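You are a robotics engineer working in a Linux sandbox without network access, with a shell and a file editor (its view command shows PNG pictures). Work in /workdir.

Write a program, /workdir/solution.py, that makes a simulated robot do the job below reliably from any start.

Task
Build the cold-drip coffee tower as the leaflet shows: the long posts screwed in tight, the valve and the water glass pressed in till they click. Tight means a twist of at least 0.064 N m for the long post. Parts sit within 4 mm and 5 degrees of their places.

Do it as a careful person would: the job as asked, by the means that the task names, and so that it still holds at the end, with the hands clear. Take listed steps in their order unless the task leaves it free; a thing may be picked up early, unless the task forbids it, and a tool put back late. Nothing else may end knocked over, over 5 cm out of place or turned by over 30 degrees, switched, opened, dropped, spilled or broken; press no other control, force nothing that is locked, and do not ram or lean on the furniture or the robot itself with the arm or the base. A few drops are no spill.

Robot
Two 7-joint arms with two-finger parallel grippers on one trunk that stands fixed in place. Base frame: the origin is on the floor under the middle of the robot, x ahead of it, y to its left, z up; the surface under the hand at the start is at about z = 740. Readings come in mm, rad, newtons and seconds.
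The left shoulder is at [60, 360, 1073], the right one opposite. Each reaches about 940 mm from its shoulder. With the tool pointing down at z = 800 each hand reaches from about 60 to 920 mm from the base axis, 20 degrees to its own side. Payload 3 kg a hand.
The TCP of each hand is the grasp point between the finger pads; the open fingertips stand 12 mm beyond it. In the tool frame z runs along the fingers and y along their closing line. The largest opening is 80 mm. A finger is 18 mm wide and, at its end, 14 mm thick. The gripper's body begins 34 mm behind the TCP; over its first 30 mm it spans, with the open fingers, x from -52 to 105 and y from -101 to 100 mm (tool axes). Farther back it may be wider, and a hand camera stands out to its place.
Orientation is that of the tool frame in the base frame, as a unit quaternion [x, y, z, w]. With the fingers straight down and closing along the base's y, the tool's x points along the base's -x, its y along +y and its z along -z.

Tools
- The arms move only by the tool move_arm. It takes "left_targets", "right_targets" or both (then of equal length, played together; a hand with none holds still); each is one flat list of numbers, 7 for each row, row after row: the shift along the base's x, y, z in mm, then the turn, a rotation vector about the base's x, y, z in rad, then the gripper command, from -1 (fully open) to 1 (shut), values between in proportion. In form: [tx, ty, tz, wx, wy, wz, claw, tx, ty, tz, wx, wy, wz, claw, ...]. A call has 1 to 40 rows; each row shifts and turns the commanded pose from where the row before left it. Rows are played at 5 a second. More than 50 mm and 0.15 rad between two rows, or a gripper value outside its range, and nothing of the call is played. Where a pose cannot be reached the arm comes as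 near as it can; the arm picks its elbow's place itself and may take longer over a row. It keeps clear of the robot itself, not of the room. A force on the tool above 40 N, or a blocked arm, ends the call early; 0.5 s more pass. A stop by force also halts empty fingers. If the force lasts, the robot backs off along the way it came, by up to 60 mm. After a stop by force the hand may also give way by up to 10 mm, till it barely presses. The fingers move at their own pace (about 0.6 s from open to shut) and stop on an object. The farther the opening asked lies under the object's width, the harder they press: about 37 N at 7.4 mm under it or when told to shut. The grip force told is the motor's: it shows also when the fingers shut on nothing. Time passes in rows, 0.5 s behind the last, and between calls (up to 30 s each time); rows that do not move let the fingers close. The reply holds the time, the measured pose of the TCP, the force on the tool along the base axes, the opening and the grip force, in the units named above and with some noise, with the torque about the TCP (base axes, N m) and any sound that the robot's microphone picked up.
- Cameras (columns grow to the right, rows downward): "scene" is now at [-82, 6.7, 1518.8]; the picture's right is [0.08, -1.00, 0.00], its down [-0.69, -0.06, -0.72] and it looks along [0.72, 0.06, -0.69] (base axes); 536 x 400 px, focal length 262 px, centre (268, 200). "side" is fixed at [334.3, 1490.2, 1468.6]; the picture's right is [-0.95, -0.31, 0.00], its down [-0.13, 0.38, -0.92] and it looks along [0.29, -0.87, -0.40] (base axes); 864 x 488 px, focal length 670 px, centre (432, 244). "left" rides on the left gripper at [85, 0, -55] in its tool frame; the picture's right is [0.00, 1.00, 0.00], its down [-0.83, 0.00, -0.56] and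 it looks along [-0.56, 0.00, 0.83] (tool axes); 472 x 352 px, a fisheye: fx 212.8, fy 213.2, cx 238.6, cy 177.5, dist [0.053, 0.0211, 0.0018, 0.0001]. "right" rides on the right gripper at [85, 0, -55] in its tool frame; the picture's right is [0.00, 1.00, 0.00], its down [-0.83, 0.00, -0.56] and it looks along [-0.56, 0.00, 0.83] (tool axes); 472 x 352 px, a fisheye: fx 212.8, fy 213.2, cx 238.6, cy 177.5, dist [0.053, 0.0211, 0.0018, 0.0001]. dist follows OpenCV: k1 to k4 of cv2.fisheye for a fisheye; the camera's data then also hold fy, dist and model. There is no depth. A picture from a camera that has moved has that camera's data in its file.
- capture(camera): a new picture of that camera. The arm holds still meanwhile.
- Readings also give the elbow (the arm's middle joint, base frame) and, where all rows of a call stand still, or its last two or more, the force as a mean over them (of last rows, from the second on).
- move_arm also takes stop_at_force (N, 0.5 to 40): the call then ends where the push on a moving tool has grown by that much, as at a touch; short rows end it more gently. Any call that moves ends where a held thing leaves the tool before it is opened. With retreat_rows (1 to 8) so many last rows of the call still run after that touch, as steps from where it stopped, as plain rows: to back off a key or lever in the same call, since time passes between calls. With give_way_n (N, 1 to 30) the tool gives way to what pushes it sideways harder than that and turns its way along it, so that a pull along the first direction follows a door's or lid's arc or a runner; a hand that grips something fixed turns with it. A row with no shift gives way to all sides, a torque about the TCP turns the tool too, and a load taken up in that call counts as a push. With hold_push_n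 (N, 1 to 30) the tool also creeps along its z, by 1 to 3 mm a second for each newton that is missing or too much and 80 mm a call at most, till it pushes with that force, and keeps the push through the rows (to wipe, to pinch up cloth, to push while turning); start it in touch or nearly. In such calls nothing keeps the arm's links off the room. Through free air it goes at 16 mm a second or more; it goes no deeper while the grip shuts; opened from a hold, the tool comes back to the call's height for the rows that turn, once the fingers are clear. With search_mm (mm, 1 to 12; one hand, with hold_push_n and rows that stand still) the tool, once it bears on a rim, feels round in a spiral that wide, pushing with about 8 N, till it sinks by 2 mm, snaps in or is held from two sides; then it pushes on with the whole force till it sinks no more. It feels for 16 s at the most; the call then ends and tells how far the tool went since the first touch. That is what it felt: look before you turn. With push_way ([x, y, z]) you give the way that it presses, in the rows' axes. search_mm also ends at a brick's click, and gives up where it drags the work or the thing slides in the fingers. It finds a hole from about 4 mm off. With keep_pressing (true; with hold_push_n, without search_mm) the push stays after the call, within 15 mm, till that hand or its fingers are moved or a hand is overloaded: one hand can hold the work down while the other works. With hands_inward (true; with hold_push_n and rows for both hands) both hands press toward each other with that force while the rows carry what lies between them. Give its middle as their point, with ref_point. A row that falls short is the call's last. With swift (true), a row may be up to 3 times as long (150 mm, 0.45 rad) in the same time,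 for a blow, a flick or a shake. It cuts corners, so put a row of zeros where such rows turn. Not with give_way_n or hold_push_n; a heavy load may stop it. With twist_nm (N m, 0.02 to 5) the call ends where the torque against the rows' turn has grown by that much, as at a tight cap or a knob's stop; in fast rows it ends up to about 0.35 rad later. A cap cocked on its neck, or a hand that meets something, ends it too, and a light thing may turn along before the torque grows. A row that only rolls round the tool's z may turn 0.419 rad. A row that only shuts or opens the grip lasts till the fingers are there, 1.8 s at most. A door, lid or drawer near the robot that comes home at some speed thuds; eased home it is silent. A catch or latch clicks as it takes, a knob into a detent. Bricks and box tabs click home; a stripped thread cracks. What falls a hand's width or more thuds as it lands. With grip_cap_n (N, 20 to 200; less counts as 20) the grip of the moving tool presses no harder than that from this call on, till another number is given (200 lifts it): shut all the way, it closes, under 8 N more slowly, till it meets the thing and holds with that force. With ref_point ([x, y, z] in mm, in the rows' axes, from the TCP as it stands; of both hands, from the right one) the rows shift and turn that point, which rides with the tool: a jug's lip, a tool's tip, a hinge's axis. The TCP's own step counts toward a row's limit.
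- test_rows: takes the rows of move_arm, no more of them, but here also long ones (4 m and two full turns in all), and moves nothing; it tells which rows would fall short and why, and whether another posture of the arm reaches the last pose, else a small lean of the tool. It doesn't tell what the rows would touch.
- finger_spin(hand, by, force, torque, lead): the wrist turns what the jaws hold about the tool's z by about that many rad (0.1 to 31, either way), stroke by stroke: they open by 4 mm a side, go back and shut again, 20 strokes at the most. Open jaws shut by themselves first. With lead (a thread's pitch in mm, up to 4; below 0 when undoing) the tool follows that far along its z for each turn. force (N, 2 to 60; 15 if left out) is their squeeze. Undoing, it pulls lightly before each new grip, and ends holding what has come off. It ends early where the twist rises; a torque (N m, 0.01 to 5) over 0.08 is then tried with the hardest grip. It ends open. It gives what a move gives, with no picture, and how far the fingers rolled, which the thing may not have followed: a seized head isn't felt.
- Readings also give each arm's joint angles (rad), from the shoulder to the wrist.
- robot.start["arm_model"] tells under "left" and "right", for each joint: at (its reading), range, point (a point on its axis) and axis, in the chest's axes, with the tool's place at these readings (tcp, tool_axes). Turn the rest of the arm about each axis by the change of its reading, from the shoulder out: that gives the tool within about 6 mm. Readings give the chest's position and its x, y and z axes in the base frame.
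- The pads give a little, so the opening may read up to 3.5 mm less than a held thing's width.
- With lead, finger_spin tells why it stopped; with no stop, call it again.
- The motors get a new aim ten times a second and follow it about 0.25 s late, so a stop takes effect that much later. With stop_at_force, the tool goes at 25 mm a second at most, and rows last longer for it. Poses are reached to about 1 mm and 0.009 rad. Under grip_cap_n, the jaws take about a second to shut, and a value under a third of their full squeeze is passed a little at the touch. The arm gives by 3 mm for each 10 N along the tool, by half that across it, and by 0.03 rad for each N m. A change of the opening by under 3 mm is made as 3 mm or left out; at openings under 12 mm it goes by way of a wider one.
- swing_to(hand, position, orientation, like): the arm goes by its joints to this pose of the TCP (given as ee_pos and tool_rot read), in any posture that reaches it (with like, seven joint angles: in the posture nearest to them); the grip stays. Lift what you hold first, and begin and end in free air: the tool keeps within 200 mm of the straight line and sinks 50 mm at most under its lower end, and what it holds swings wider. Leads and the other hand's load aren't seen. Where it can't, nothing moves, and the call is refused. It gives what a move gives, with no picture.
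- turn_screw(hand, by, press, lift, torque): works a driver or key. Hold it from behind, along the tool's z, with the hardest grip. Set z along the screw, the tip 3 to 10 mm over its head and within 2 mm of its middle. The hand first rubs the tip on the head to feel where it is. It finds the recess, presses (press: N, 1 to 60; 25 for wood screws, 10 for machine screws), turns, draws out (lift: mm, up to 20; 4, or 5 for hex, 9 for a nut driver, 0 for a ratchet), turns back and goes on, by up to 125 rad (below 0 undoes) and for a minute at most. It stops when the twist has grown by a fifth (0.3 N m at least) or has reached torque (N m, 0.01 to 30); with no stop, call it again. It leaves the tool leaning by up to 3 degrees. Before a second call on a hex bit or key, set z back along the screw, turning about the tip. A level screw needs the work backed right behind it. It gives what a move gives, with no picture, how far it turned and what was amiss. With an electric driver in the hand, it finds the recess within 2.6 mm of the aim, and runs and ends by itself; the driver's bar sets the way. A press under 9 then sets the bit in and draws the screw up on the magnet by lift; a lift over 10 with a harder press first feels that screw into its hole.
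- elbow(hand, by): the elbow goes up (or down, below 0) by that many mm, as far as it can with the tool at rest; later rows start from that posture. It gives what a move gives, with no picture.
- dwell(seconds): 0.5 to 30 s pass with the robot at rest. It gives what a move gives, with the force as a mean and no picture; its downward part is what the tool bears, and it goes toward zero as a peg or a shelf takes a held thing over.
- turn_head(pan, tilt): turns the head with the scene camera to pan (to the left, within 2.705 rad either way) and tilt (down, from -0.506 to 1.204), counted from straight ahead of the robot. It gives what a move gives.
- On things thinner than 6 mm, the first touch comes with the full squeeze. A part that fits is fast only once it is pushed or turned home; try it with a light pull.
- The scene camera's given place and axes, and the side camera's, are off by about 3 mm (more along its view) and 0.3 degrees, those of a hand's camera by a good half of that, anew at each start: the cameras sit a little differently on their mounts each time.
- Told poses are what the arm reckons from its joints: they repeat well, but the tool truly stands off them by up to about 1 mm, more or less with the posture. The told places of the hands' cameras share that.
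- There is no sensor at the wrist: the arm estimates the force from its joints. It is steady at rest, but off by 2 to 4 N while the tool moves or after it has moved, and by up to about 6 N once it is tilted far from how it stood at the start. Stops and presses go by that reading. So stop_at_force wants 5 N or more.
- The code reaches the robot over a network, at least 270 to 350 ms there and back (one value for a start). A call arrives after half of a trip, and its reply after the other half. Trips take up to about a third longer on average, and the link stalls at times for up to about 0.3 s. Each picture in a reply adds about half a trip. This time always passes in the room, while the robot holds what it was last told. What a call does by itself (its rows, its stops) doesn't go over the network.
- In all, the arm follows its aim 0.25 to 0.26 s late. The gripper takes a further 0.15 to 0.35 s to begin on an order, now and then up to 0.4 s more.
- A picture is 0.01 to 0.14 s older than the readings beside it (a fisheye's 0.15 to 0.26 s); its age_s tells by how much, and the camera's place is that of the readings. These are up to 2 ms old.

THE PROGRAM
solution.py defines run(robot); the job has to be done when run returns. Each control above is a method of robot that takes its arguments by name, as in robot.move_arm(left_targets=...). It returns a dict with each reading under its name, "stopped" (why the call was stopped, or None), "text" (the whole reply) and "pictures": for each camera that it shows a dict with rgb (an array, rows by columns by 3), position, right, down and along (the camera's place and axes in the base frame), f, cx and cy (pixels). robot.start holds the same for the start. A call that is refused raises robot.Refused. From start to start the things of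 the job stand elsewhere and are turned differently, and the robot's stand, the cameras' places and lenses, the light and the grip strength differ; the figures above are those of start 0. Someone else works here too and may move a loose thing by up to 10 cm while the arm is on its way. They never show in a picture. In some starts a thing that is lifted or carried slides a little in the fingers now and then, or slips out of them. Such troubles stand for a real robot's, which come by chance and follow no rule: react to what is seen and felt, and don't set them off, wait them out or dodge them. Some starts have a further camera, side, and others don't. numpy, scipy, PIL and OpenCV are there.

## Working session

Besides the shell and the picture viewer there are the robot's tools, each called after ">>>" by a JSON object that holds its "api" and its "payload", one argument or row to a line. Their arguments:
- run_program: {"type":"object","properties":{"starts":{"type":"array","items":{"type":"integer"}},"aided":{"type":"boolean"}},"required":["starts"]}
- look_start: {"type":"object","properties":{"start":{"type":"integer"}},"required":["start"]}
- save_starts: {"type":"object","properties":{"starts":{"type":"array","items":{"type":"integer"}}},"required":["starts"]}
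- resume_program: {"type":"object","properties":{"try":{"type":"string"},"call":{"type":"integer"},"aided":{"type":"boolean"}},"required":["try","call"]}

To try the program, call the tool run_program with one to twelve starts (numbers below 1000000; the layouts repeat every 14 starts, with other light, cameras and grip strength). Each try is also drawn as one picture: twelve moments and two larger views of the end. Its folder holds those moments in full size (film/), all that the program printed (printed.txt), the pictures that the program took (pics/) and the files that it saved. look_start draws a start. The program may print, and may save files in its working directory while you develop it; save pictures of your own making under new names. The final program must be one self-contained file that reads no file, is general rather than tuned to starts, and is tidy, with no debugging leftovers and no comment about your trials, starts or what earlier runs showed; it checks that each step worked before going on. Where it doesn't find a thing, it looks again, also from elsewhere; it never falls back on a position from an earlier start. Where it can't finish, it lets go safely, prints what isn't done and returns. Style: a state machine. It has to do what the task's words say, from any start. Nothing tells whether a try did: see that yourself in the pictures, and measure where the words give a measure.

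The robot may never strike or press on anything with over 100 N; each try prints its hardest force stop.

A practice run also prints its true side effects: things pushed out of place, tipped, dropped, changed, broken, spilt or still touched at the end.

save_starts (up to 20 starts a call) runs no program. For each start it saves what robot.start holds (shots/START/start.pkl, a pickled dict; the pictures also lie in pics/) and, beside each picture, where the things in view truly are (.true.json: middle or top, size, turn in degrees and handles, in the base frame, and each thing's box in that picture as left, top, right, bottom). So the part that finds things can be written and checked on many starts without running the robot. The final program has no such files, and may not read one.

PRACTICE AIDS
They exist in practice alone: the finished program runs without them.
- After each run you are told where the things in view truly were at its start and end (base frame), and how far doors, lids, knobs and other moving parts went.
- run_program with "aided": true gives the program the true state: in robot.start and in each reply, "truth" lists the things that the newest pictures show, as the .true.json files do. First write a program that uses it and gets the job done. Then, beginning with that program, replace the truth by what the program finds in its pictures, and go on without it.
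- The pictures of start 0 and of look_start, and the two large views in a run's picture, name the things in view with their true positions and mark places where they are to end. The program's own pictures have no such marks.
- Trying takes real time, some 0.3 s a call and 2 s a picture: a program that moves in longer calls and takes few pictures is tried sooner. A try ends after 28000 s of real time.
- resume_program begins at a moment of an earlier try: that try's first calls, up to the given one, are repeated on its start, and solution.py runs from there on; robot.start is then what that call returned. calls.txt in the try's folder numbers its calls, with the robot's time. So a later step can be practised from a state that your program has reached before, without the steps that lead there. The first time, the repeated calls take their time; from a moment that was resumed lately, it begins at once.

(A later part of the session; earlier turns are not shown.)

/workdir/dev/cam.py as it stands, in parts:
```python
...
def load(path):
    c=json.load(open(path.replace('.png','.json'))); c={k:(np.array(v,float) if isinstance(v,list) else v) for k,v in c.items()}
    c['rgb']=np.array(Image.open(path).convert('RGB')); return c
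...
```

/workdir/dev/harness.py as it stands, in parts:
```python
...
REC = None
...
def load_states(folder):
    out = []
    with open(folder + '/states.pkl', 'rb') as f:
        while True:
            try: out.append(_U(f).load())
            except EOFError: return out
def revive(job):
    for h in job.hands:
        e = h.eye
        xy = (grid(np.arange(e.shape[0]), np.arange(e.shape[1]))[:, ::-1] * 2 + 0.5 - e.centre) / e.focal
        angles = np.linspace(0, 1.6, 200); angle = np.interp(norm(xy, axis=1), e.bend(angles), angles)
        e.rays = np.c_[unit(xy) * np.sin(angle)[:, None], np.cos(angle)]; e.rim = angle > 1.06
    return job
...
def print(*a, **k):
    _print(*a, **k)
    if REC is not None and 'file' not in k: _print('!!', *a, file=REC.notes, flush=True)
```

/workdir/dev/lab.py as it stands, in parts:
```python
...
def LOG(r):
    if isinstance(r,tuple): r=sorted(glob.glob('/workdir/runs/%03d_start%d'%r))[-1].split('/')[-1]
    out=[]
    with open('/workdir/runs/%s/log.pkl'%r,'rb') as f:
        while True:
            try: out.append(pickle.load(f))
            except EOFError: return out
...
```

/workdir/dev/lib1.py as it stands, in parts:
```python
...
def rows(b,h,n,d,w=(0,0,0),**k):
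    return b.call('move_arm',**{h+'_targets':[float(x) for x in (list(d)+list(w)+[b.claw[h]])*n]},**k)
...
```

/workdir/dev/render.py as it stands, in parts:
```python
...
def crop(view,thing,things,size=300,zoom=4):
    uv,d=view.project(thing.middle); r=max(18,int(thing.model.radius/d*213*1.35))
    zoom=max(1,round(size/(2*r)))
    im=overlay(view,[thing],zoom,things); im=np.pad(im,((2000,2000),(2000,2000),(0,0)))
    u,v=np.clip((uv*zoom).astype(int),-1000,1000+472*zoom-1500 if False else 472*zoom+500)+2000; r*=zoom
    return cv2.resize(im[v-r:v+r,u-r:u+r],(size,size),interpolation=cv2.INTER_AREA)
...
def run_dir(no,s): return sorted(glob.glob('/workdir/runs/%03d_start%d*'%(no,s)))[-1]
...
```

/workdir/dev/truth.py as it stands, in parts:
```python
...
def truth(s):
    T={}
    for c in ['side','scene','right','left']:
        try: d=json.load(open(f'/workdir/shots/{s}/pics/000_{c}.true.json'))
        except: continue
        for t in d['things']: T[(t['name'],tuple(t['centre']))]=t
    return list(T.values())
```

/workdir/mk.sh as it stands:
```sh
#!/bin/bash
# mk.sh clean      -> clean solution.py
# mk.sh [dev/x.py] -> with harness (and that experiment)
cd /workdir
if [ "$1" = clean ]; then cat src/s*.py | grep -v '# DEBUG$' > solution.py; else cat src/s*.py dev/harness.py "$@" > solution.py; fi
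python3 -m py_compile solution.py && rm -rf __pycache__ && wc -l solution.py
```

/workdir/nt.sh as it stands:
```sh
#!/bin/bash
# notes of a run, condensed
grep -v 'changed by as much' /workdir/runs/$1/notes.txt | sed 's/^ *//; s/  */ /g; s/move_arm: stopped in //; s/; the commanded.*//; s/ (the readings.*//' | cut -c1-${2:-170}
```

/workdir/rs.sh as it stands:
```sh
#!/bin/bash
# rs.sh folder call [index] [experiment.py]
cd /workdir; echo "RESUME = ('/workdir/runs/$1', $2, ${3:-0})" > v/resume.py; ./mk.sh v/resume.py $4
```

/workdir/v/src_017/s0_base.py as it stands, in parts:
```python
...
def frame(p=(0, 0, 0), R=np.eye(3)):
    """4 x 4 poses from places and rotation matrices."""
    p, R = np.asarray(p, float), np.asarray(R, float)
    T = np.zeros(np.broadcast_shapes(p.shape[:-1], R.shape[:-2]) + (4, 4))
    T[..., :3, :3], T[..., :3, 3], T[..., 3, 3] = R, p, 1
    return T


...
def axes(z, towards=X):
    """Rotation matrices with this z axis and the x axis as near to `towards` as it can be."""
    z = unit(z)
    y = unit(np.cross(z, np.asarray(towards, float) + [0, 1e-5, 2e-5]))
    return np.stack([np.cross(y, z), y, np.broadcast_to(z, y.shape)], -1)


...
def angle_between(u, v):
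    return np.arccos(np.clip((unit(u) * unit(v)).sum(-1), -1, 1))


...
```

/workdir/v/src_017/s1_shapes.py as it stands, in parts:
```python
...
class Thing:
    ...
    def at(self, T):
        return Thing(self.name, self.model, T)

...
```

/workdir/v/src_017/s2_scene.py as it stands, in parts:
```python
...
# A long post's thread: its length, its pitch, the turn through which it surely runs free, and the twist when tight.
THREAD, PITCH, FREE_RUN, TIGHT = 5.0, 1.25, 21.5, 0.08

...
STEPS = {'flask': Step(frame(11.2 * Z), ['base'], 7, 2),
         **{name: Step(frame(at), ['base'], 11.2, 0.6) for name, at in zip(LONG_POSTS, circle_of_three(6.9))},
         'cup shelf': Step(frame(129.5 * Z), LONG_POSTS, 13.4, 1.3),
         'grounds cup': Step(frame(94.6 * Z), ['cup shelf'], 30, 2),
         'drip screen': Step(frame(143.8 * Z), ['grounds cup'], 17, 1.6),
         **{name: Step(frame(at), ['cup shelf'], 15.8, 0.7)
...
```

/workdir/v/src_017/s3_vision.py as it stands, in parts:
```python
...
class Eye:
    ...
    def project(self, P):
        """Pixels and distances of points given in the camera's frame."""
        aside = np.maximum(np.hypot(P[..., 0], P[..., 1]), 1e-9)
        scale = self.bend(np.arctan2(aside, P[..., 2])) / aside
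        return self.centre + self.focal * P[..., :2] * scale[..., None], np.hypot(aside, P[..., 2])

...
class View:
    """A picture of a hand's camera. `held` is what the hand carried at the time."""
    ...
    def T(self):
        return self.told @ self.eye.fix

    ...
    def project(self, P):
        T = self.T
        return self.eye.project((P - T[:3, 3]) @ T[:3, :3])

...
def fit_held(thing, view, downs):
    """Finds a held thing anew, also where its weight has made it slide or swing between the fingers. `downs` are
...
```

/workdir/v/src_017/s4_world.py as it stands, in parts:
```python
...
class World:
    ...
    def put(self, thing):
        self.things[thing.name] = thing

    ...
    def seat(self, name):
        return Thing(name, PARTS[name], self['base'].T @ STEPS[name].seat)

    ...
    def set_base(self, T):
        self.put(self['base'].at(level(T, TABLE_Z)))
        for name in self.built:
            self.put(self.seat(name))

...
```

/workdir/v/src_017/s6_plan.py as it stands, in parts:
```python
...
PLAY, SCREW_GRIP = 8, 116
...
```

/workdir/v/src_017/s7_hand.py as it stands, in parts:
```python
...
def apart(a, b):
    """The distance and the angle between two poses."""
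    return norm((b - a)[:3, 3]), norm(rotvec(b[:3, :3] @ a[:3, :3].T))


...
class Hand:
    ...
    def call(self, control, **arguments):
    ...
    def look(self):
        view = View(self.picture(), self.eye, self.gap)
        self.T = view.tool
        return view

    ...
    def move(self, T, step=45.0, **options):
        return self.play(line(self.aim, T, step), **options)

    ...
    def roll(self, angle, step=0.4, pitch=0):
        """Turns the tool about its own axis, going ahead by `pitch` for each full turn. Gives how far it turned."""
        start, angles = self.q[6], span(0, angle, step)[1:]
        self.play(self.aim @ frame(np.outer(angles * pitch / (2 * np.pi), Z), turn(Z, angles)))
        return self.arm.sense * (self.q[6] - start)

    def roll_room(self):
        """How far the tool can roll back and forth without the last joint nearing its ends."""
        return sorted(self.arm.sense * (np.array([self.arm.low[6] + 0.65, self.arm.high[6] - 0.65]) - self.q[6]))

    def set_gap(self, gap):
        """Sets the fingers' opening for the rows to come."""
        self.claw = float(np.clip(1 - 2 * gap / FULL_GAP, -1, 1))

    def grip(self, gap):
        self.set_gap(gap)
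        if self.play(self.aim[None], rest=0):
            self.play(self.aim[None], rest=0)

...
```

```bash
cd /workdir; for s in 6 10; do echo "#### $s"; ./nt.sh 017_start$s 130 | grep  '!!\|peck\|spin \|plan\|aside\|foresee\|heard\|sits\|press [0-9-]\|left the tool\|^tower 0.[0-3]\|load 0.[0-3]\|load .* \[.*[ \[-][3-9]\.\|load .*\[.*[0-9][0-9]\.'; done
```

```text
#### 6
plan flask l c0.4 tilt0 phi0 h67 seat
load 0.72 [0.03 0.71 0.7 ] 0.42 gap 39.40
load 0.69 [0.34 0.18 0.09] 0.44 gap 39.40
load 0.69 [0.16 -0.01 -0.01] 0.18 gap 39.40
peck [0. 0.] 0.00 -> [0.14 -0.59 0.48] True
sits [0.72 0.67 0.48] [-0.25 -0.51 0.83] 0.42
foresee valve 6.30
plan long post 1 l c0.0 tilt0 phi0 h107 seat
load 0.69 [0.42 0.16 -0.1 ] 0.44 gap 14.80
load 0.66 [0.14 -0.13 -0.31] 0.28 gap 14.80
load 0.63 [0.05 -0.24 -0.01] 0.14 gap 14.80
peck [0. 0.] 0.00 -> [-0.02 -0.06 5.45] True
spin 2.22 23.62 3 [0.21 -0.16 115.8 ]
spin 0.04 23.66 2 [0.6 0.6 115.5]
plan long post 2 l c0.0 tilt0 phi-0 h107 seat
load 0.69 [0.59 0.33 -0.19] 0.48 gap 14.80
load 0.64 [0.15 0.05 -0.19] 0.19 gap 14.80
load 0.65 [0.04 -0.11 0.01] 0.05 gap 14.80
peck [0. 0.] 0.00 -> [-0. -0.27 10.76] True
load 0.63 [-0.12 0.13 0.03] 0.04 gap 14.80
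peck [-0.21 0.51] 0.00 -> [0.38 1.47 10.54] True
load 0.63 [-0.02 0.16 0.11] 0.11 gap 14.80
peck [-0.21 0.51] 0.00 -> [-0.17 0.3 10.62] True
load 0.64 [-0.19 -0.03 0.12] 0.07 gap 14.80
peck [0.77 0.28] 0.00 -> [0.41 -0.44 10.4 ] True
load 0.63 [0.14 -0.09 0.08] 0.19 gap 14.80
peck [-0.94 -0.46] 0.00 -> [-0.64 0.2 10.33] True
load 0.65 [0.02 -0. 0.07] 0.11 gap 14.80
peck [0.65 0.71] 0.00 -> [0.19 0.11 10.16] True
load 0.64 [-0.1 0.14 0.07] 0.06 gap 14.80
peck [-0.68 -0.82] 0.00 -> [-0.35 -0.33 10.09] True
load 0.65 [-0.05 -0.04 0.07] 0.07 gap 14.80
peck [0.99 0.48] 0.00 -> [-0.31 0.29 4.02] True
spin 1.54 22.78 3 [0.39 1.9 115.6 ]
spin 0.00 22.78 2 [0. 0.2 115.9]
plan long post 3 l c0.0 tilt0 phi0 h107 seat
load 0.74 [-0.32 -0.06 -0.71] 0.27 gap 14.80
load 0.71 [0.03 -0.07 -0.14] 0.17 gap 14.80
load 0.73 [-0.02 -0.06 0.07] 0.17 gap 14.80
peck [0. 0.] 0.00 -> [-0.66 0.01 4.93] True
spin 1.54 22.84 3 [-0.75 -0.65 115.1 ]
spin 0.04 22.87 2 [0.1 0.5 115.8]
plan cup shelf l c0.7 tilt0 phi0 h5 seat
load 0.50 [0. 0.58 0.42] 0.35 gap 49.50
load 0.42 [0.02 -0. -0.14] 0.23 gap 49.50
load 0.40 [0.05 0.04 -0.07] 0.02 gap 49.50
peck [0. 0.] 0.00 -> [-0.56 -0.65 11.48] True
load 0.40 [-0.02 0.07 -0.16] 0.12 gap 49.50
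peck [0.43 0.26] -0.19 -> [0.77 0.51 13.64] True
load 0.40 [-0. 0.01 -0. ] 0.02 gap 49.50
peck [-0.19 0.48] 0.68 -> [-0.5 0.32 12.18] True
load 0.39 [0.03 -0.01 -0.04] 0.02 gap 49.50
peck [-0.59 0.29] -1.03 -> [-0.48 1.08 13.89] True
load 0.39 [-0.01 -0. 0.02] 0.04 gap 49.50
peck [0.49 -1.07] 0.35 -> [-0.11 -1.21 0.86] True
tower 0.31 2 [0.3 -0.13 0.93] [0.13 0.06 0.31]
sits [0.57 0.43 0.31 0.25 0.19] [-1. 0.05 -0.41] 0.23
plan grounds cup r c1.0 tilt15 phi-15 h63 seat
load 0.62 [0.64 -0.28 -0.18] 0.23 gap 48.80
load 0.63 [-0.06 -0.02 0.09] 0.07 gap 48.80
load 0.64 [0.01 -0.11 -0. ] 0.07 gap 48.80
peck [0. 0.] 0.00 -> [0.22 0.01 0.97] True
sits [0.7 0.52 0.36 0.19 0.09 0.06 0.09 0.07 0.04] [0.14 -0.01 0.74] 0.34
plan drip screen r c1.4 tilt14 phi-15 h32 seat
load 0.40 [-0.29 -0.2 -0.24] 0.10 gap 11.70
load 0.56 [-0.09 -0.12 -0.21] 0.49 gap 11.70
load 0.54 [-0.05 -0.05 -0.23] 0.20 gap 11.70
peck [0. 0.] 0.00 -> [0.61 -1.14 1.82] True
sits [0.52 0.4 0.32 0.3 0.37] [-0.07 0. -0. ] 0.45
plan short post 1 l c0.0 tilt1 phi-0 h59 seat
load 0.73 [0.19 0.47 -0.01] 0.08 gap 14.80
load 0.58 [-0.17 0.06 0.02] 0.14 gap 14.80
load 0.44 [0.05 0. -0.07] 0.06 gap 14.80
peck [0. 0.] 0.00 -> [0.39 -0.15 0.57] True
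sits [0.48 0.36 0.3 0.24 0.2 ] [0.27 -0.02 0.02] 0.11
plan short post 2 l c0.0 tilt0 phi0 h59 seat
load 0.71 [-0.05 0.67 -0.48] 0.07 gap 14.80
load 0.66 [-0.51 -0.26 -0.04] 0.27 gap 14.80
load 0.56 [0.27 0.01 -0.02] 0.13 gap 14.80
peck [0. 0.] 0.00 -> [0.4 -0.1 -0.24] True
sits [0.74 0.59 0.54 0.45 0.44] [-0.28 0.65 0.03] 0.18
plan short post 3 l c0.2 tilt16 phi15 h59 seat
load 0.66 [0.08 0.26 0.03] 0.22 gap 14.80
load 0.61 [0.18 0.17 -0.07] 0.15 gap 14.80
load 0.52 [0.35 0. 0.1 ] 0.18 gap 14.80
peck [0. 0.] 0.00 -> [-0.58 0.3 1.2 ] True
sits [0.69 0.62 0.48 0.46 0.37] [0.12 0.62 0.06] 1.20
plan top shelf r c1.4 tilt15 phi-15 h24 seat
load 0.50 [-0.55 -0.19 0.01] 0.08 gap 34.70
load 0.40 [0.14 -0.01 -0.1 ] 0.11 gap 34.70
load 0.41 [0.03 -0.02 -0.03] 0.02 gap 34.70
peck [0. 0.] 0.00 -> [0.11 0.59 13.36] True
load 0.45 [0.15 0.03 0.03] 0.26 gap 34.70
peck [-0.3 -0.65] -0.09 -> [-0.89 -1.07 13.11] True
load 0.42 [0.11 0.07 -0.03] 0.25 gap 34.70
peck [-0.07 0.22] -0.78 -> [0.86 0.38 13.11] True
load 0.46 [0.01 0.03 -0.03] 0.21 gap 34.70
peck [-0.76 -0.24] 0.70 -> [-1.08 -0.29 13.25] True
load 0.44 [0.03 0.05 -0. ] 0.25 gap 34.70
peck [-0.57 0.58] -0.93 -> [-0.3 0.58 13.24] True
load 0.45 [0.03 0.06 -0.01] 0.10 gap 34.70
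peck [0.49 -1.07] 0.35 -> [0.72 -1.14 13.16] True
load 0.45 [0.08 0.03 -0.06] 0.21 gap 34.70
peck [0.18 0.09] 1.11 -> [0.17 0.52 13.3 ] True
load 0.44 [-0.01 -0.04 -0.04] 0.13 gap 34.70
peck [-0.75 1.32] -0.33 -> [-1.01 1.22 13.35] True
load 0.45 [0.05 0.01 0.05] 0.12 gap 34.70
peck [-0.36 -0.49] -1.64 -> [-0.07 -0.72 12.79] True
load 0.44 [0.12 0.09 -0.03] 0.28 gap 34.70
peck [0.27 -0.98] 1.39 -> [0.3 -0.59 13.4 ] True
load 0.43 [0.03 -0.04 -0.01] 0.18 gap 34.70
peck [0.83 -0.21] -1.49 -> [0.58 -0.23 13.19] True
load 0.43 [0.11 -0.03 -0.02] 0.11 gap 34.70
peck [-0.34 1.96] -0.93 -> [-0.75 1.79 12.97] True
load 0.41 [-0. 0.02 -0.01] 0.20 gap 34.70
peck [1.76 -0.07] 0.32 -> [2.08 -0.29 13.2 ] True
load 0.43 [0.04 -0.01 -0.03] 0.16 gap 34.70
peck [-0.09 1.08] 1.94 -> [0.42 1.25 13.33] True
load 0.43 [0.06 0.11 0.04] 0.13 gap 34.70
peck [-1.45 -0.2 ] 1.29 -> [-1.73 -0.09 13.28] True
load 0.41 [0.01 -0.05 -0.05] 0.18 gap 34.70
peck [-2.05 0.27] -1.06 -> [-2.5 0.39 13.12] True
load 0.43 [0.07 -0.02 -0.04] 0.12 gap 34.70
!! top shelf: it does not go in
load 0.41 [0.02 -0.05 -0.01] 0.12 gap 34.70
load 0.40 [0.04 -0.03 -0.06] 0.12 gap 34.70
load 0.41 [0.01 -0.02 0.03] 0.03 gap 34.70
peck [0. 0.] 0.00 -> [-0.04 0.55 12.88] True
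load 0.39 [0.06 0.38 -0.16] 0.41 gap 34.70
peck [-0.07 0.22] -0.78 -> [-0.02 0.46 13.11] True
load 0.43 [0.07 -0.41 -0.75] 0.44 gap 34.70
peck [-0.71 -0.88] 0.05 -> [0.36 -1.23 14.11] True
load 0.44 [0.04 -0.16 -0.18] 0.21 gap 34.70
peck [-0.76 -0.24] 0.70 -> [-1.04 0. 15.26] True
load 0.44 [0.02 -0.01 0.02] 0.05 gap 34.70
peck [-0.97 -0.64] -1.05 -> [-1.26 -0.41 14.56] True
load 0.44 [-0. 0. -0.07] 0.06 gap 34.70
peck [1.06 -0.06] 0.09 -> [1.02 0.99 14.89] True
load 0.44 [0.03 -0. 0.1 ] 0.10 gap 34.70
peck [-0.63 -1.02] 0.35 -> [-0.21 -0.78 14.52] True
load 0.42 [-0.01 -0.01 -0.09] 0.10 gap 34.70
peck [-0.75 1.32] -0.33 -> [-0.67 0.83 14.37] True
load 0.44 [0.05 -0.01 0.06] 0.10 gap 34.70
peck [1. 0.15] 1.43 -> [0.29 0.39 14.82] True
load 0.44 [-0.02 -0.04 -0.05] 0.04 gap 34.70
peck [0.83 -0.21] -1.49 -> [1.47 -0.32 14.58] True
load 0.45 [0.02 0.03 -0.02] 0.03 gap 34.70
peck [1.38 -0.75] 0.48 -> [1.47 0.3 14.49] True
load 0.43 [-0. -0.03 0. ] 0.05 gap 34.70
peck [-0.15 0.85] -1.35 -> [0.63 0.11 14.57] True
load 0.43 [-0. -0. -0.06] 0.06 gap 34.70
peck [1.13 -0.57] 1.36 -> [0.24 -0.49 14.56] True
load 0.45 [0. 0. 0.09] 0.08 gap 34.70
peck [-0.34 1.96] -0.93 -> [0.75 2.47 14.33] True
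load 0.45 [0.02 0.02 -0.02] 0.06 gap 34.70
peck [-0.95 -1.71] -0.05 -> [-1.02 -1.89 14.49] True
load 0.44 [0.01 -0.01 0. ] 0.03 gap 34.70
peck [-0.15 0.85] -1.35 -> [0.02 0.66 14.94] True
load 0.45 [-0.04 -0.04 -0.12] 0.12 gap 34.70
!! top shelf: it does not go in
load 0.44 [0.01 -0. 0.07] 0.10 gap 34.70
load 0.36 [0.13 0.27 0.91] 0.71 gap 34.70
plan top shelf r c1.4 tilt15 phi-15 h24 seat
load 0.41 [0.1 0.09 -0.7 ] 1.12 gap 37.40
load 0.53 [-0.01 0.18 0.83] 0.78 gap 37.40
load 0.54 [0.04 -0.01 0.01] 0.10 gap 37.40
peck [0. 0.] 0.00 -> [-0.27 0.93 0.37] True
tower 0.23 2 [0.22 -0.3 1.01] [0.12 -0.2 -1.35]
sits [0.68 0.57 0.3 0.27 0.23] [-0.41 -0.76 -0.04] 0.28
plan valve r c6.3 tilt4 phi-90 h48 [659.75 -418.47 751.23]
load 0.62 [-0.22 -0.08 -0.39] 0.14 gap 28.90
load 0.57 [0.02 0.13 -0.31] 0.16 gap 28.90
plan valve r c2.6 tilt30 phi-45 h56 seat
load 0.54 [0.22 -0.13 -0.54] 0.06 gap 28.90
load 0.27 [0.2 -0.24 0.04] 0.06 gap 28.90
load 0.31 [0.17 -0.03 -0.17] 0.11 gap 28.90
peck [0. 0.] 0.00 -> [-0.35 0.6 23. ] True
[630] heard: snap
load 0.22 [-0.25 0.06 -0.27] 0.12 gap 28.50
press 1.03
plan water glass r c2.0 tilt30 phi60 h66 seat
load 0.66 [-0.15 -0.23 0.24] 0.09 gap 56.60
load 0.81 [-0.04 -0.06 0.02] 0.05 gap 56.60
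tower 0.13 2 [13.32 7.81 -0. ] [-0. -0. 17.98]
load 0.79 [0.05 0.03 0. ] 0.01 gap 56.60
tower 0.14 2 [13.59 8.06 0.02] [-0. 0. 17.97]
peck [0. 0.] 0.00 -> [0.89 0.03 2.49] True
[653] heard: snap
load 0.80 [0.35 -0. -0. ] 0.04 gap 56.60
press 1.49
plan lid l c0.9 tilt0 phi-15 h27 seat
load 0.28 [-0.05 0.63 -0.18] 0.02 gap 14.40
load 0.34 [0. 0.09 -0.33] 0.20 gap 14.40
load 0.32 [-0.01 0. -0.1 ] 0.13 gap 14.40
peck [0. 0.] 0.00 -> [0.09 -0.12 1.8 ] True
sits [0.63 0.56 0.31] [-0.2 -1.36 0.89] 0.56
!! The tower is built.
#### 10
plan flask r c1.4 tilt30 phi-30 h69 seat
load 0.65 [0.09 0.25 0.71] 0.55 gap 39.30
load 0.71 [-0.01 0.04 0.35] 0.26 gap 39.30
load 0.73 [0. -0.01 -0. ] 0.04 gap 39.30
peck [0. 0.] 0.00 -> [0.32 0.24 0.25] True
sits [0.73 0.62 0.35] [0.62 0.18 0.06] 0.13
foresee water glass 6.05
plan long post 1 l c0.0 tilt0 phi-0 h107 seat
load 0.76 [-0.68 0.44 -0.08] 0.43 gap 15.00
load 0.74 [-0.15 -0.12 -0.04] 0.10 gap 15.00
load 0.68 [-0.07 -0.02 0.02] 0.06 gap 15.00
peck [0. 0.] 0.00 -> [0.88 0.71 6.33] True
spin 1.12 22.35 3 [-0.05 0.33 115.6 ]
spin 0.04 22.39 2 [-0. -0.1 115.6]
plan long post 2 l c0.0 tilt0 phi0 h107 seat
load 0.69 [0.33 0.65 -0.42] 0.36 gap 14.70
load 0.64 [0.33 0.08 -0.24] 0.02 gap 14.70
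load 0.58 [0.15 0.01 -0.23] 0.07 gap 14.70
peck [0. 0.] 0.00 -> [0.37 -0.02 5.72] True
spin 1.54 22.77 3 [-0.28 -0.73 116.7 ]
spin 0.04 22.80 2 [0. 0.1 115.6]
plan long post 3 l c0.0 tilt0 phi-0 h107 seat
load 0.78 [-0.17 0.01 -0.2 ] 0.23 gap 15.00
load 0.73 [-0.2 0.11 0.12] 0.03 gap 15.00
load 0.73 [-0.04 -0.06 0.08] 0.04 gap 15.00
peck [0. 0.] 0.00 -> [-0.15 -0.15 5.94] True
spin 1.54 22.85 3 [-0.09 -0.11 115.6 ]
spin 0.04 22.88 2 [0.2 0. 115.9]
plan cup shelf l c0.7 tilt0 phi0 h5 seat
load 0.53 [-0.76 -0.07 -0.83] 0.22 gap 50.70
load 0.49 [0.15 0.05 -0.34] 0.15 gap 50.70
load 0.47 [0.02 0.03 0.02] 0.08 gap 50.70
peck [0. 0.] 0.00 -> [-0.73 -0.07 1.19] True
tower 0.30 2 [0.05 0.04 0.63] [0.1 0.11 0.67]
sits [0.68 0.63 0.36 0.31 0.25] [0.46 0.19 0.38] 0.19
plan grounds cup l c2.4 tilt35 phi-45 h66 seat
load 0.54 [0.69 0.15 0.16] 4.01 gap 48.30
load 0.55 [0.3 -0.14 -0.22] 0.64 gap 48.30
load 0.54 [0.25 0.11 -0.26] 0.65 gap 48.30
peck [0. 0.] 0.00 -> [0.36 0.01 -1. ] True
sits [0.67 0.43 0.25 0.27 0.23 0.21 0.18 0.14 0.23] [0.69 0.04 -0.3 ] 0.21
plan drip screen r c0.8 tilt17 phi-0 h32 seat
load 0.54 [-0.72 0.09 -0.69] 0.07 gap 11.70
load 0.53 [-0.01 0.19 -0.31] 0.06 gap 11.70
load 0.54 [-0.32 0.13 -0.28] 0.04 gap 12.00
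peck [0. 0.] 0.00 -> [0.72 -0.57 0.67] True
sits [0.4 0.44 0.44 0.43 0.36] [0.4 -0.48 7.7 ] 0.26
sits [0.52 0.51 0.45 0.45 0.37] [0.49 -0.73 0.63] 0.20
plan short post 1 l c0.0 tilt1 phi-0 h59 seat
load 0.77 [-0.22 0.29 -0.41] 0.04 gap 15.00
load 0.70 [-0.13 -0.26 -0.05] 0.29 gap 15.00
load 0.64 [0.17 -0.11 0.02] 0.12 gap 15.00
peck [0. 0.] 0.00 -> [0.7 0.07 -0.1 ] True
sits [0.8 0.64 0.57 0.48 0.48] [-0.07 0.29 -0. ] 0.95
plan short post 2 l c0.0 tilt0 phi-0 h59 seat
load 0.76 [0.03 0.18 -0.44] 0.15 gap 15.00
load 0.59 [0.14 -0.02 -0.21] 0.08 gap 15.00
load 0.49 [0.09 -0.11 -0.06] 0.11 gap 15.00
peck [0. 0.] 0.00 -> [-0.13 -0.61 0.74] True
sits [0.63 0.45 0.41 0.36 0.32] [-0.02 -0.11 0.27] 0.56
plan short post 3 l c0.0 tilt0 phi0 h59 seat
load 0.76 [-0.11 0.27 -0.15] 0.18 gap 14.70
load 0.60 [-0.05 -0.06 -0.05] 0.05 gap 14.70
load 0.55 [0.16 0. -0.08] 0.02 gap 14.70
peck [0. 0.] 0.00 -> [0.02 0.06 0.14] True
sits [0.57 0.38 0.3 0.31 0.28] [-0.2 0.05 0.06] 0.27
plan top shelf r c0.7 tilt0 phi-0 h21 seat
load 0.60 [0.04 0.56 -0.06] 0.24 gap 37.80
load 0.59 [-0.03 0.01 0.02] 0.06 gap 37.80
load 0.58 [-0.01 0. -0.03] 0.02 gap 37.80
peck [0. 0.] 0.00 -> [0.54 0.45 0.66] True
tower 0.21 2 [-0.05 -0.04 1.39] [-0.01 0.04 -0.35]
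sits [0.78 0.73 0.42 0.34 0.27] [0.8 -0.39 -0.01] 0.22
plan valve r c3.5 tilt16 phi-60 h56 seat
load 0.66 [0.33 0.61 0.41] 0.10 gap 28.50
load 0.57 [-0.04 0.02 0.15] 0.10 gap 28.50
load 0.57 [0.13 0.09 -0.1 ] 0.10 gap 28.50
peck [0. 0.] 0.00 -> [-0.65 0.44 17.6 ] True
[412] heard: snap
load 0.07 [-0.21 -0.04 -0.23] 0.03 gap 28.20
press -0.30
plan water glass r c6.0 tilt20 phi90 h2 [640.72 -434.55 769. ]
load 0.61 [0.1 0.42 0.08] 0.54 gap 10.80
load 0.62 [0.03 0.19 0.01] 0.13 gap 10.80
plan water glass r c1.6 tilt45 phi-45 h61 seat
load 0.70 [-0.41 -0.51 1.07] 0.59 gap 56.10
load 0.62 [0.03 -0.04 -0.01] 0.25 gap 56.10
load 0.63 [0.11 -0.02 -0.05] 0.10 gap 56.10
peck [0. 0.] 0.00 -> [-0.39 0.33 2.06] True
[452] heard: snap
load 0.56 [0.42 0.28 -0.69] 0.66 gap 56.10
press 1.07
plan lid l c0.6 tilt0 phi-0 h24 seat
load 0.07 [-0.33 0.33 -0.1 ] 0.01 gap 14.40
load 0.50 [-0.15 -0. 0.19] 0.04 gap 14.70
load 0.54 [-0.18 0.05 1.55] 1.91 gap 14.70
peck [0. 0.] 0.00 -> [0.68 -0.26 0.4 ] True
sits [0.63 0.57 0.31] [0.52 -0.14 0.5 ] 0.18
!! The tower is built.
```

```bash
cd /workdir; ./nt.sh 017_start10 100 | grep -n '== \(tighten\|accept long\)' ; sed -n '108,120p' runs/017_start10/calls.txt | cut -c1-150; cd dev; python3 - <<'EOF'
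from render import *
log=LOG((17,10))
for n,(name,k,r) in enumerate(log[:125]):
    if name=='finger_spin':
        print(n,k,r['text'][:900]); print([t for t in (r['truth']['things'] if isinstance(r['truth'],dict) else r['truth']) if t['name'] in('long post','tower base')][:2])
EOF
```

```text
46:108 249s == tighten long post 1
51:117 289s == accept long post 1
74:166 391s == tighten long post 2
79:175 431s == accept long post 2
101:225 539s == tighten long post 3
106:234 579s == accept long post 3
108 249.2 s move_arm
109 250.5 s move_arm
110 253.1 s move_arm
111 254.4 s move_arm
112 269.3 s finger_spin
113 270.9 s move_arm
114 272.9 s move_arm
115 274.2 s move_arm
116 287.0 s finger_spin
117 288.8 s move_arm
118 289.2 s capture
119 293.8 s move_arm
120 294.1 s capture
112 {'hand': 'left', 'by': 4, 'force': 20, 'torque': 0.08, 'lead': 1.25} time: 269.3
left_ee_pos: [665.9, 126.0, 862.5]
left_tool_rot: [0.317, 0.948, -0.001, 0.0]
left_contact_force: [0.3, -0.4, -1.4]
left_mean force: [0.21, -0.47, -1.4]
left_moment: [-0.02, -0.11, -0.01]
left_finger_gap: 24.9
left_grip_force: 0.0
left_joint angles: [0.244, 0.574, 0.134, 1.822, -0.103, 0.752, -0.213]
left_elbow: [290.0, 290.8, 1294.0]
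right_ee_pos: [440.1, -550.2, 1023.3]
right_tool_rot: [-0.003, 1.0, 0.0, -0.002]
right_contact_force: [-0.6, -0.4, 1.3]
right_mean force: [-0.68, -0.59, 1.38]
right_moment: [0.08, -0.17, 0.03]
right_finger_gap: 61.2
right_grip_force: 0.0
right_joint angles: [-0.209, -0.318, -0.25, 2.532, -0.098, 0.923, -0.394]
right_elbow: [34.1, -374.9, 1398.0]
chest position: [0.0, -0.1, 1072.9]
chest axes: [[1.0, 0.0, 0.0], [0.0, 1.0, 0.0], [0.0, 0.0, 1.0]]
head pan, tilt: [0.07, 0.768]
fingers rolled: 1.117
strokes: 3
stopped: the twist at the wrist rose to 
[{'name': 'tower base', 'centre': [690.0, 69.0, 749.0], 'size': [160.0, 160.0, 18.0], 'yaw': -97.0, 'tilt': 0, 'foot_top_z': [740.0, 758.0]}, {'name': 'long post', 'centre': [637.0, 491.0, 819.0], 'size': [15.0, 15.0, 136.0], 'yaw': -88.0, 'tilt': 0, 'foot_top_z': [751.0, 887.0]}]
116 {'hand': 'left', 'by': 4, 'force': 20, 'torque': 0.08, 'lead': 1.25} time: 287.0
left_ee_pos: [665.9, 125.9, 862.5]
left_tool_rot: [-0.427, 0.904, -0.001, 0.0]
left_contact_force: [0.1, -0.9, -3.2]
left_mean force: [0.03, -0.96, -3.19]
left_moment: [0.18, -0.12, -0.08]
left_finger_gap: 24.9
left_grip_force: 0.0
left_joint angles: [0.499, 0.574, -0.141, 1.824, 0.115, 0.75, 1.178]
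left_elbow: [276.0, 255.2, 1293.9]
right_ee_pos: [440.1, -550.2, 1023.3]
right_tool_rot: [-0.003, 1.0, 0.0, -0.002]
right_contact_force: [-0.9, -0.9, 1.6]
right_mean force: [-0.92, -1.03, 1.66]
right_moment: [0.1, -0.18, 0.05]
right_finger_gap: 61.2
right_grip_force: 0.1
right_joint angles: [-0.209, -0.318, -0.25, 2.532, -0.098, 0.923, -0.394]
right_elbow: [34.1, -374.9, 1398.0]
chest position: [0.0, -0.1, 1072.9]
chest axes: [[1.0, 0.0, 0.0], [0.0, 1.0, 0.0], [0.0, 0.0, 1.0]]
head pan, tilt: [0.07, 0.768]
fingers rolled: 0.035
strokes: 2
stopped: the twist at the wrist rose to th
[{'name': 'tower base', 'centre': [690.0, 69.0, 749.0], 'size': [160.0, 160.0, 18.0], 'yaw': -97.0, 'tilt': 0, 'foot_top_z': [740.0, 758.0]}, {'name': 'long post', 'centre': [637.0, 491.0, 819.0], 'size': [15.0, 15.0, 136.0], 'yaw': -88.0, 'tilt': 0, 'foot_top_z': [751.0, 887.0]}]
```

```bash
cd /workdir; cat > dev/x2.py <<'EOF'


def tell(job, what):
    job.hand.look()
    tt = REC.truth['things'] if isinstance(REC.truth, dict) else REC.truth
    p = min([t for t in tt if t['name'] == 'long post'], key=lambda t: norm(np.array(t['centre']) - job.world[job.name].middle))
    b = [t for t in tt if t['name'] == 'tower base'][0]
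    print(what, 'post', p['centre'], p['yaw'], 'base', b['centre'], b['yaw'], 'rel', (p['yaw'] - b['yaw']) % 360, job.hand.heard)


def experiment(job):
    hand = job.hand
    hand.move(frame(job.world[job.name].T[:3, 3] + SCREW_GRIP * Z, axes(-Z, hand.T[:3, 0])), 10)
    tell(job, 'start')
    for by, torque in ((-0.6, 0.04), (-0.6, 0.064), (-0.6, 0.08), (4, 0.08), (4, 0.08), (4, 0.1), (4, 0.1), (-0.6, 0.064), (-0.6, 0.08), (4, 0.13), (4, 0.16), (4, 0.25), (-0.6, 0.08), (-0.6, 0.12)):
        hand.grip(28)
        hand.roll(sum(hand.roll_room()) / 2)
        hand.move(frame(job.world[job.name].T[:3, 3] + SCREW_GRIP * Z, axes(-Z, hand.T[:3, 0])), 5)
        r = hand.call('finger_spin', hand=hand.side, by=by, force=20, torque=torque, lead=PITCH * np.sign(by))
        hand.set_gap(hand.gap)
        job.world.set_base(frame((hand.T - job.world[job.name].T)[:3, 3]) @ job.world['base'].T)
        job.world.put(job.world.seat(job.name))
        tell(job, f"{by} {torque} rolled {r['fingers rolled']} strokes {r['strokes']} {str(r['stopped'])[:60]}")
EOF
./rs.sh 017_start10 117 0 dev/x2.py
```

```text
2092 solution.py
```

>>> {"api": "resume_program", "payload": {
  "try": "017_start10",
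  "call": 117,
  "aided": true
}}

```text
start 10: the program ran to its end; ended at 558 s after 72 calls; force stops 0; side effects: none; picture: runs/018_start10/film.png
truly, at the start (base frame, mm): tower base middle [690.0, 67.0, 749.0], turned -97.0 degrees; cup shelf middle [759.0, 438.0, 773.0], turned -88.0 degrees; top shelf middle [822.0, -308.0, 774.0], turned -93.0 degrees; short post middle [712.0, 298.0, 795.0], turned -88.0 degrees; short post middle [767.0, 300.0, 795.0], turned -88.0 degrees; short post middle [822.0, 302.0, 795.0], turned -88.0 degrees; coffee flask middle [903.0, -154.0, 786.0], turned -131.0 degrees; grounds cup middle [571.0, -225.0, 766.0], turned 92.0 degrees; drip screen middle [603.0, -379.0, 762.0], turned -140.0 degrees; walnut lid middle [592.0, 202.0, 754.0], turned -92.0 degrees; long post middle [637.0, 491.0, 819.0], turned -88.0 degrees; long post middle [639.0, 431.0, 819.0], turned -88.0 degrees; long post middle [641.0, 371.0, 819.0], turned -88.0 degrees; drip valve middle [812.0, -174.0, 762.0], turned 30.0 degrees; water glass middle [639.0, -84.0, 769.0], turned 170.0 degrees; glassware board middle [769.0, -258.0, 769.0], turned -93.0 degrees
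truly, at the end (base frame, mm): tower base middle [690.0, 70.0, 749.0], turned -97.0 degrees; cup shelf middle [759.0, 438.0, 773.0], turned -88.0 degrees; top shelf middle [822.0, -308.0, 774.0], turned -93.0 degrees; short post middle [712.0, 298.0, 795.0], turned -88.0 degrees; short post middle [767.0, 300.0, 795.0], turned -88.0 degrees; short post middle [822.0, 302.0, 795.0], turned -88.0 degrees; coffee flask middle [690.0, 70.0, 787.0], turned -108.0 degrees; grounds cup middle [571.0, -225.0, 766.0], turned 92.0 degrees; drip screen middle [603.0, -379.0, 762.0], turned -140.0 degrees; walnut lid middle [592.0, 202.0, 754.0], turned -92.0 degrees; long post middle [637.0, 491.0, 819.0], turned -88.0 degrees; long post middle [639.0, 431.0, 819.0], turned -88.0 degrees; long post middle [666.0, 127.0, 815.0], turned 121.0 degrees; drip valve middle [812.0, -174.0, 762.0], turned 29.0 degrees; water glass middle [639.0, -84.0, 769.0], turned 170.0 degrees; post board middle [721.0, 388.0, 754.0], turned -88.0 degrees
start post [666.0, 126.0, 815.0] 88.0 base [690.0, 69.0, 749.0] -97.0 rel 185.0 
-0.6 0.04 rolled 0.0 strokes 2 the twist at the wrist rose to the torque asked for post [666.0, 126.0, 815.0] 89.0 base [690.0, 69.0, 749.0] -97.0 rel 186.0 
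-0.6 0.064 rolled -0.017 strokes 2 the twist at the wrist rose to the torque asked for post [666.0, 126.0, 815.0] 90.0 base [690.0, 69.0, 749.0] -97.0 rel 187.0 
-0.6 0.08 rolled -0.593 strokes 2 None post [666.0, 126.0, 815.0] 125.0 base [690.0, 69.0, 749.0] -97.0 rel 222.0 
4 0.08 rolled 0.384 strokes 2 the twist at the wrist rose to the torque asked for post [666.0, 126.0, 815.0] 90.0 base [690.0, 69.0, 749.0] -97.0 rel 187.0 
4 0.08 rolled 0.035 strokes 2 the twist at the wrist rose to the torque asked for post [666.0, 126.0, 815.0] 88.0 base [690.0, 69.0, 749.0] -97.0 rel 185.0 
4 0.1 rolled 0.035 strokes 2 the twist at the wrist rose to the torque asked for post [666.0, 126.0, 815.0] 87.0 base [690.0, 69.0, 749.0] -97.0 rel 184.0 
4 0.1 rolled 0.035 strokes 2 the twist at the wrist rose to the torque asked for post [666.0, 126.0, 815.0] 86.0 base [690.0, 69.0, 749.0] -97.0 rel 183.0 
-0.6 0.064 rolled -0.017 strokes 2 the twist at the wrist rose to the torque asked for post [666.0, 126.0, 815.0] 88.0 base [690.0, 69.0, 749.0] -97.0 rel 185.0 
-0.6 0.08 rolled -0.593 strokes 2 None post [666.0, 126.0, 815.0] 123.0 base [690.0, 69.0, 749.0] -97.0 rel 220.0 
4 0.13 rolled 0.559 strokes 2 the twist at the wrist rose to the torque asked for post [666.0, 126.0, 815.0] 85.0 base [690.0, 69.0, 749.0] -97.0 rel 182.0 
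4 0.16 rolled 0.035 strokes 2 the twist at the wrist rose to the torque asked for post [666.0, 126.0, 815.0] 87.0 base [690.0, 69.0, 749.0] -97.0 rel 184.0 
4 0.25 rolled 3.473 strokes 5 the twist at the wrist rose to the torque asked for post [666.0, 127.0, 815.0] 85.0 base [690.0, 70.0, 749.0] -97.0 rel 182.0 
-0.6 0.08 rolled -0.017 strokes 2 the twist at the wrist rose to the torque asked for post [666.0, 127.0, 815.0] 87.0 base [690.0, 70.0, 749.0] -97.0 rel 184.0 
-0.6 0.12 rolled -0.593 strokes 1 None post [666.0, 127.0, 815.0] 121.0 base [690.0, 70.0, 749.0] -97.0 rel 218.0
```

```bash
cd /workdir; sed -i 's/5.0, 1.25, 21.5, 0.08/5.0, 1.25, 21.5, 0.13/' src/s2_scene.py
cd dev; cat > slips.py <<'EOF'
"""slips.py run:start ... : every 'held thing left the tool' with what went before"""
from render import *
def pose(r,h): return frame(r[h+'_ee_pos'],Rotation.from_quat(r[h+'_tool_rot']).as_matrix())
for a in sys.argv[1:]:
    no,s=map(int,a.split(':')); log=LOG((no,s))
    for n,(name,k,r) in enumerate(log):
        if name=='move_arm' and 'left the tool' in (r['stopped'] or ''):
            h='left' if 'left_targets' in k else 'right'; rows=np.reshape(k[h+'_targets'],(-1,7))
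            m=n-1
            while 'time' not in log[m][2] or h+'_ee_pos' not in log[m][2]: m-=1
            g=m
            while g>0 and not(log[g][0]=='move_arm' and h+'_targets' in log[g][1] and log[g][1][h+'_targets'][6]<0.99): g-=1
            p0,p1=pose(log[m][2],h),pose(r,h); pg=pose(log[g][2],h)
            print(a,n,r['stopped'][:8],'of',len(rows),'gap before',log[m][2][h+'_finger_gap'],'force',log[m][2][h+'_grip_force'],'t since grip %.1f'%(r['time']-log[g][2]['time']),'from',pg[:3,3].round(),'moved',(p1-pg)[:3,3].round(),'turn %.0f'%np.degrees(apart(p0,p1)[1]),'step %.0f'%norm(rows[0,:3]))
EOF
python3 slips.py 15:1 16:1 16:5 16:8 16:9 17:2 17:3 17:6 17:10 2>&1 | tail -20; ls /workdir/runs | grep '^01[56]'
```

```text
16:1 583 stopped  of 17 gap before 49.0 force 30.4 t since grip 7.1 from [ 619. -438.  806.] moved [40. 58. 67.] turn 1 step 40
16:1 790 stopped  of 33 gap before 5.7 force 30.4 t since grip 201.0 from [784. 303. 821.] moved [-344.  247.  202.] turn 161 step 41
17:2 296 stopped  of 25 gap before 10.7 force 28.3 t since grip 4.8 from [ 735. -433.  782.] moved [14. 62. 72.] turn 20 step 41
17:2 446 stopped  of 19 gap before 28.7 force 27.7 t since grip 5.1 from [ 792. -468.  762.] moved [-37.  55.  63.] turn 8 step 40
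17:2 489 stopped  of 19 gap before 57.4 force 28.6 t since grip 6.4 from [ 786. -106.  792.] moved [-42. -13. 157.] turn 1 step 42
17:3 543 stopped  of 40 gap before 14.5 force 39.2 t since grip 6.1 from [886. 262. 778.] moved [-50.   5. 244.] turn 5 step 43
015_start1
015_start5
015_start8
015_start9
016_start1
016_start5
016_start8
016_start9
```

```bash
cd /workdir/dev; cat > t12.py <<'EOF'
"""t12.py name run:start ... : held disc and tower against the truth at each insert"""
from render import *
def TT(r):
    t=r.get('truth') or []; return t['things'] if isinstance(t,dict) else t
def yaw(T): return np.degrees(np.arctan2(T[1,0],T[0,0]))
name=sys.argv[1]
for a in sys.argv[2:]:
    no,s=map(int,a.split(':')); log=LOG((no,s)); st=load_states(run_dir(no,s))
    for n,state,job in st:
        if job.name==name and state in('lift','carry','insert','press','recover') and job.hand.load:
            m=n
            while not TT(log[m][2]): m-=1
            tt=TT(log[m][2]); t=[x for x in tt if x['name']==name]; b=[x for x in tt if x['name']=='tower base']
            h=job.hand.held; out='%s %d %s gap %.1f'%(a,n,state,job.hand.gap)
            if t: out+=' held err %s yaw %.1f tilt %.1f/%d'%((t[0]['centre']-h.middle).round(1),(t[0]['yaw']+{'top shelf':150}.get(name,90)-yaw(h.T)+60)%120-60,np.degrees(angle_between(h.axis,Z)),t[0]['tilt'])
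            if b and state in('insert','press'): out+=' base err %s yaw %.1f'%((b[0]['centre']-job.world['base'].middle).round(1),(b[0]['yaw']+90-yaw(job.world['base'].T)+60)%120-60)
            if state=='insert':
                for p in STEPS[name].supports:
                    x=min([x for x in tt if 'post' in x['name']],key=lambda x:norm(job.world[p].middle-x['centre'])); out+=' %s/%d'%((x['centre']-job.world[p].middle)[:2].round(1),x['tilt'])
            print(out.replace('  ',' '))
EOF
python3 t12.py 'top shelf' 17:2 17:3 17:6 17:10;  python3 t12.py 'cup shelf' 17:6 17:3
```

```text
17:2 401 lift gap 36.5 held err [-0.  0.9 -0.2] yaw -0.3 tilt 0.5/0
17:2 403 carry gap 36.5 held err [ 0.7 0.3 -0.1] yaw -0.2 tilt 0.2/0
17:2 404 insert gap 36.5 held err [-0.  0.4 0.3] yaw 0.3 tilt 0.2/1 base err [-0.2 0.1 -0. ] yaw 0.2 [ 0.7 -0.7]/0 [0.5 0.1]/0 [ 1.1 -0. ]/0
17:2 410 press gap 36.2 held err [-0.2 0.2 -0.1] yaw 0.1 tilt 0.2/0 base err [-0.1 0.1 -0. ] yaw 0.4
17:3 395 lift gap 37.6 held err [ 0.5 2.1 -0.6] yaw -0.2 tilt 0.1/0
17:3 397 carry gap 37.6 held err [ 0.3 0.3 -0. ] yaw -0.1 tilt 0.2/0
17:3 398 insert gap 37.6 held err [-0.3 1.1 -1.1] yaw 0.3 tilt 0.2/0 base err [-0.2 -0.3 -0. ] yaw -0.5 [ 0.3 -0.7]/0 [ 0.2 -0.2]/0 [-0.1 -1. ]/0
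17:3 412 press gap 37.6 held err [-0.3 0.7 -0.6] yaw 0.1 tilt 0.2/0 base err [-0.1 0.3 -0. ] yaw -2.1
17:6 423 lift gap 34.7 held err [ 0.  0.2 -0.8] yaw 7.8 tilt 0.1/0
17:6 425 carry gap 34.7 held err [-0.1 -0.2 -0.7] yaw 7.7 tilt 0.1/0
17:6 426 insert gap 34.7 held err [-1.  0.1 -1.1] yaw 8.1 tilt 0.3/0 base err [ 0.2 -0. -0. ] yaw 0.0 [ 0. -1.2]/0 [ 0. -0.7]/0 [-0.3 -1.2]/0
17:6 494 recover gap 34.7 held err [-0.1 -0.3 -0.4] yaw 7.5 tilt 0.1/0
17:6 496 carry gap 34.7 held err [-0.3 -0.5 -0.9] yaw 7.5 tilt 0.0/0
17:6 497 insert gap 34.7 held err [-0.  0.3 -0.5] yaw 8.0 tilt 0.3/1 base err [-0.4 0.2 -0. ] yaw 0.7 [-1.2 -0.6]/0 [-1.5 -1.1]/0 [-0.3 -0.6]/0
17:6 565 recover gap 34.7 held err [-0.  0.3 -1.4] yaw 7.3 tilt 0.4/1
17:6 567 carry gap 34.7 held err [-0.2 0.2 -1.2] yaw 7.2 tilt 0.4/1
17:6 582 lift gap 37.4 held err [-0.8 0.6 -0.5] yaw 0.7 tilt 0.0/2
17:6 584 carry gap 37.4 held err [-0.5 -0.2 -1. ] yaw 0.7 tilt 1.1/2
17:6 585 insert gap 37.4 held err [ 0.2 -0.1 -1.9] yaw 0.0 tilt 0.2/1 base err [-0.1 -0. -0. ] yaw -1.8 [ 1.4 -2. ]/0 [-1.6 1.3]/0 [-2.2 -2.4]/0
17:6 591 press gap 37.4 held err [-0.2 -0.5 -1. ] yaw -0.3 tilt 0.6/0 base err [ 0. 0. -0.] yaw -1.5
17:10 381 lift gap 37.8 held err [ 0.6 0.9 -0.3] yaw -0.4 tilt 0.1/0
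17:10 383 carry gap 37.8 held err [-0.2 0.7 -0.6] yaw -0.5 tilt 0.2/0
17:10 384 insert gap 37.8 held err [-0.5 0.3 -0.8] yaw 0.0 tilt 0.1/0 base err [-0.  0.1 -0. ] yaw 0.3 [ 0.5 -0.8]/0 [ 0.1 -0.7]/0 [ 0.4 -1.3]/0
17:10 390 press gap 37.8 held err [-0.7 1. -0.9] yaw 0.3 tilt 0.2/0 base err [-0.8 0.5 -0. ] yaw 0.3
17:6 278 lift gap 49.5 held err [ 0.9 -0.2 -0.9] yaw 0.4 tilt 0.3/0
17:6 280 carry gap 49.5 held err [ 0.6 -0.6 -0.7] yaw -0.1 tilt 0.4/0
17:6 281 insert gap 49.5 held err [ 0. -1.3 -0.6] yaw 0.3 tilt 0.1/0 base err [-0.8 -0.2 -0. ] yaw 0.2 [-0.6 -0.4]/0 [-0.4 -0.1]/0 [-0.4 -0.1]/0
17:6 303 press gap 49.5 held err [ 0.4 -0.3 -0.9] yaw -0.2 tilt 0.5/0 base err [-0.6 -0.4 -0. ] yaw 0.9
17:3 266 lift gap 49.8 held err [0.4 0.3 0.3] yaw -0.0 tilt 0.1/0
17:3 268 carry gap 49.8 held err [ 0.1 -0.1 0.4] yaw 0.4 tilt 0.3/0
17:3 269 insert gap 49.8 held err [-0.7 0.4 0.4] yaw -0.3 tilt 0.2/0 base err [ 0.2 0.4 -0. ] yaw 0.3 [-0. -0.]/0 [-0.2 0.5]/0 [-0.1 -0.3]/0
17:3 275 press gap 49.8 held err [-1.1 0.5 -0.3] yaw 0.1 tilt 0.4/0 base err [-0.3 0.1 -0. ] yaw 0.1
```

```bash
cd /workdir/dev; cat > hv.py <<'EOF'
"""hv.py run:start:name:state[:k] ... the first picture from that state on, with the load drawn"""
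from render import *
ims=[]; C={}
for a in sys.argv[1:]:
    no,s,name,state,*k=a.split(':'); no,s=int(no),int(s)
    if (no,s) not in C: C[no,s]=(LOG((no,s)),load_states(run_dir(no,s)))
    log,st=C[no,s]
    c,_,job=[x for x in st if x[1]==state and x[2].name==name][int(k[0]) if k else 0]; revive(job); h=job.hand; c+=1
    while log[c][0]!='capture': c+=1
    v=View(log[c][2]['pictures'][h.side],h.eye,h.gap); t=h.load.at(v.tool@h.load.T)
    t2,q=fit_held(t,v,np.array([-v.tool[2,:3]]*2))[:2]; print(a,c,'%.2f'%q,(t2.middle-t.middle))
    uv,d=v.project(t2.middle); r=max(18,int(t2.model.radius/d*213*1.35)); im=np.pad(np.clip(v.rgb*1.25,0,255).astype(np.uint8),((400,400),(400,400),(0,0))); u,w=uv.astype(int)+400
    ims.append(np.vstack([cv2.resize(im[w-r:w+r,u-r:u+r],(300,300),interpolation=cv2.INTER_CUBIC),crop(v,t2,[t2],300)]))
cv2.imwrite('/workdir/v/hv.png',np.hstack(ims)[...,::-1])
EOF
python3 hv.py 17:10:lid:lift 17:6:lid:lift 17:3:lid:lift 17:6:valve:insert '17:6:top shelf:lift'
```

```text
17:10:lid:lift 468 0.07 [ 0.4  -0.24  0.1 ]
17:6:lid:lift 669 0.28 [ 0.62 -0.06  0.18]
17:3:lid:lift 542 0.64 [-0.46  0.07 -0.14]
17:6:valve:insert 624 0.27 [ 0.08 -0.29 -0.17]
17:6:top shelf:lift 425 0.50 [0.55 0.2  0.13]
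```

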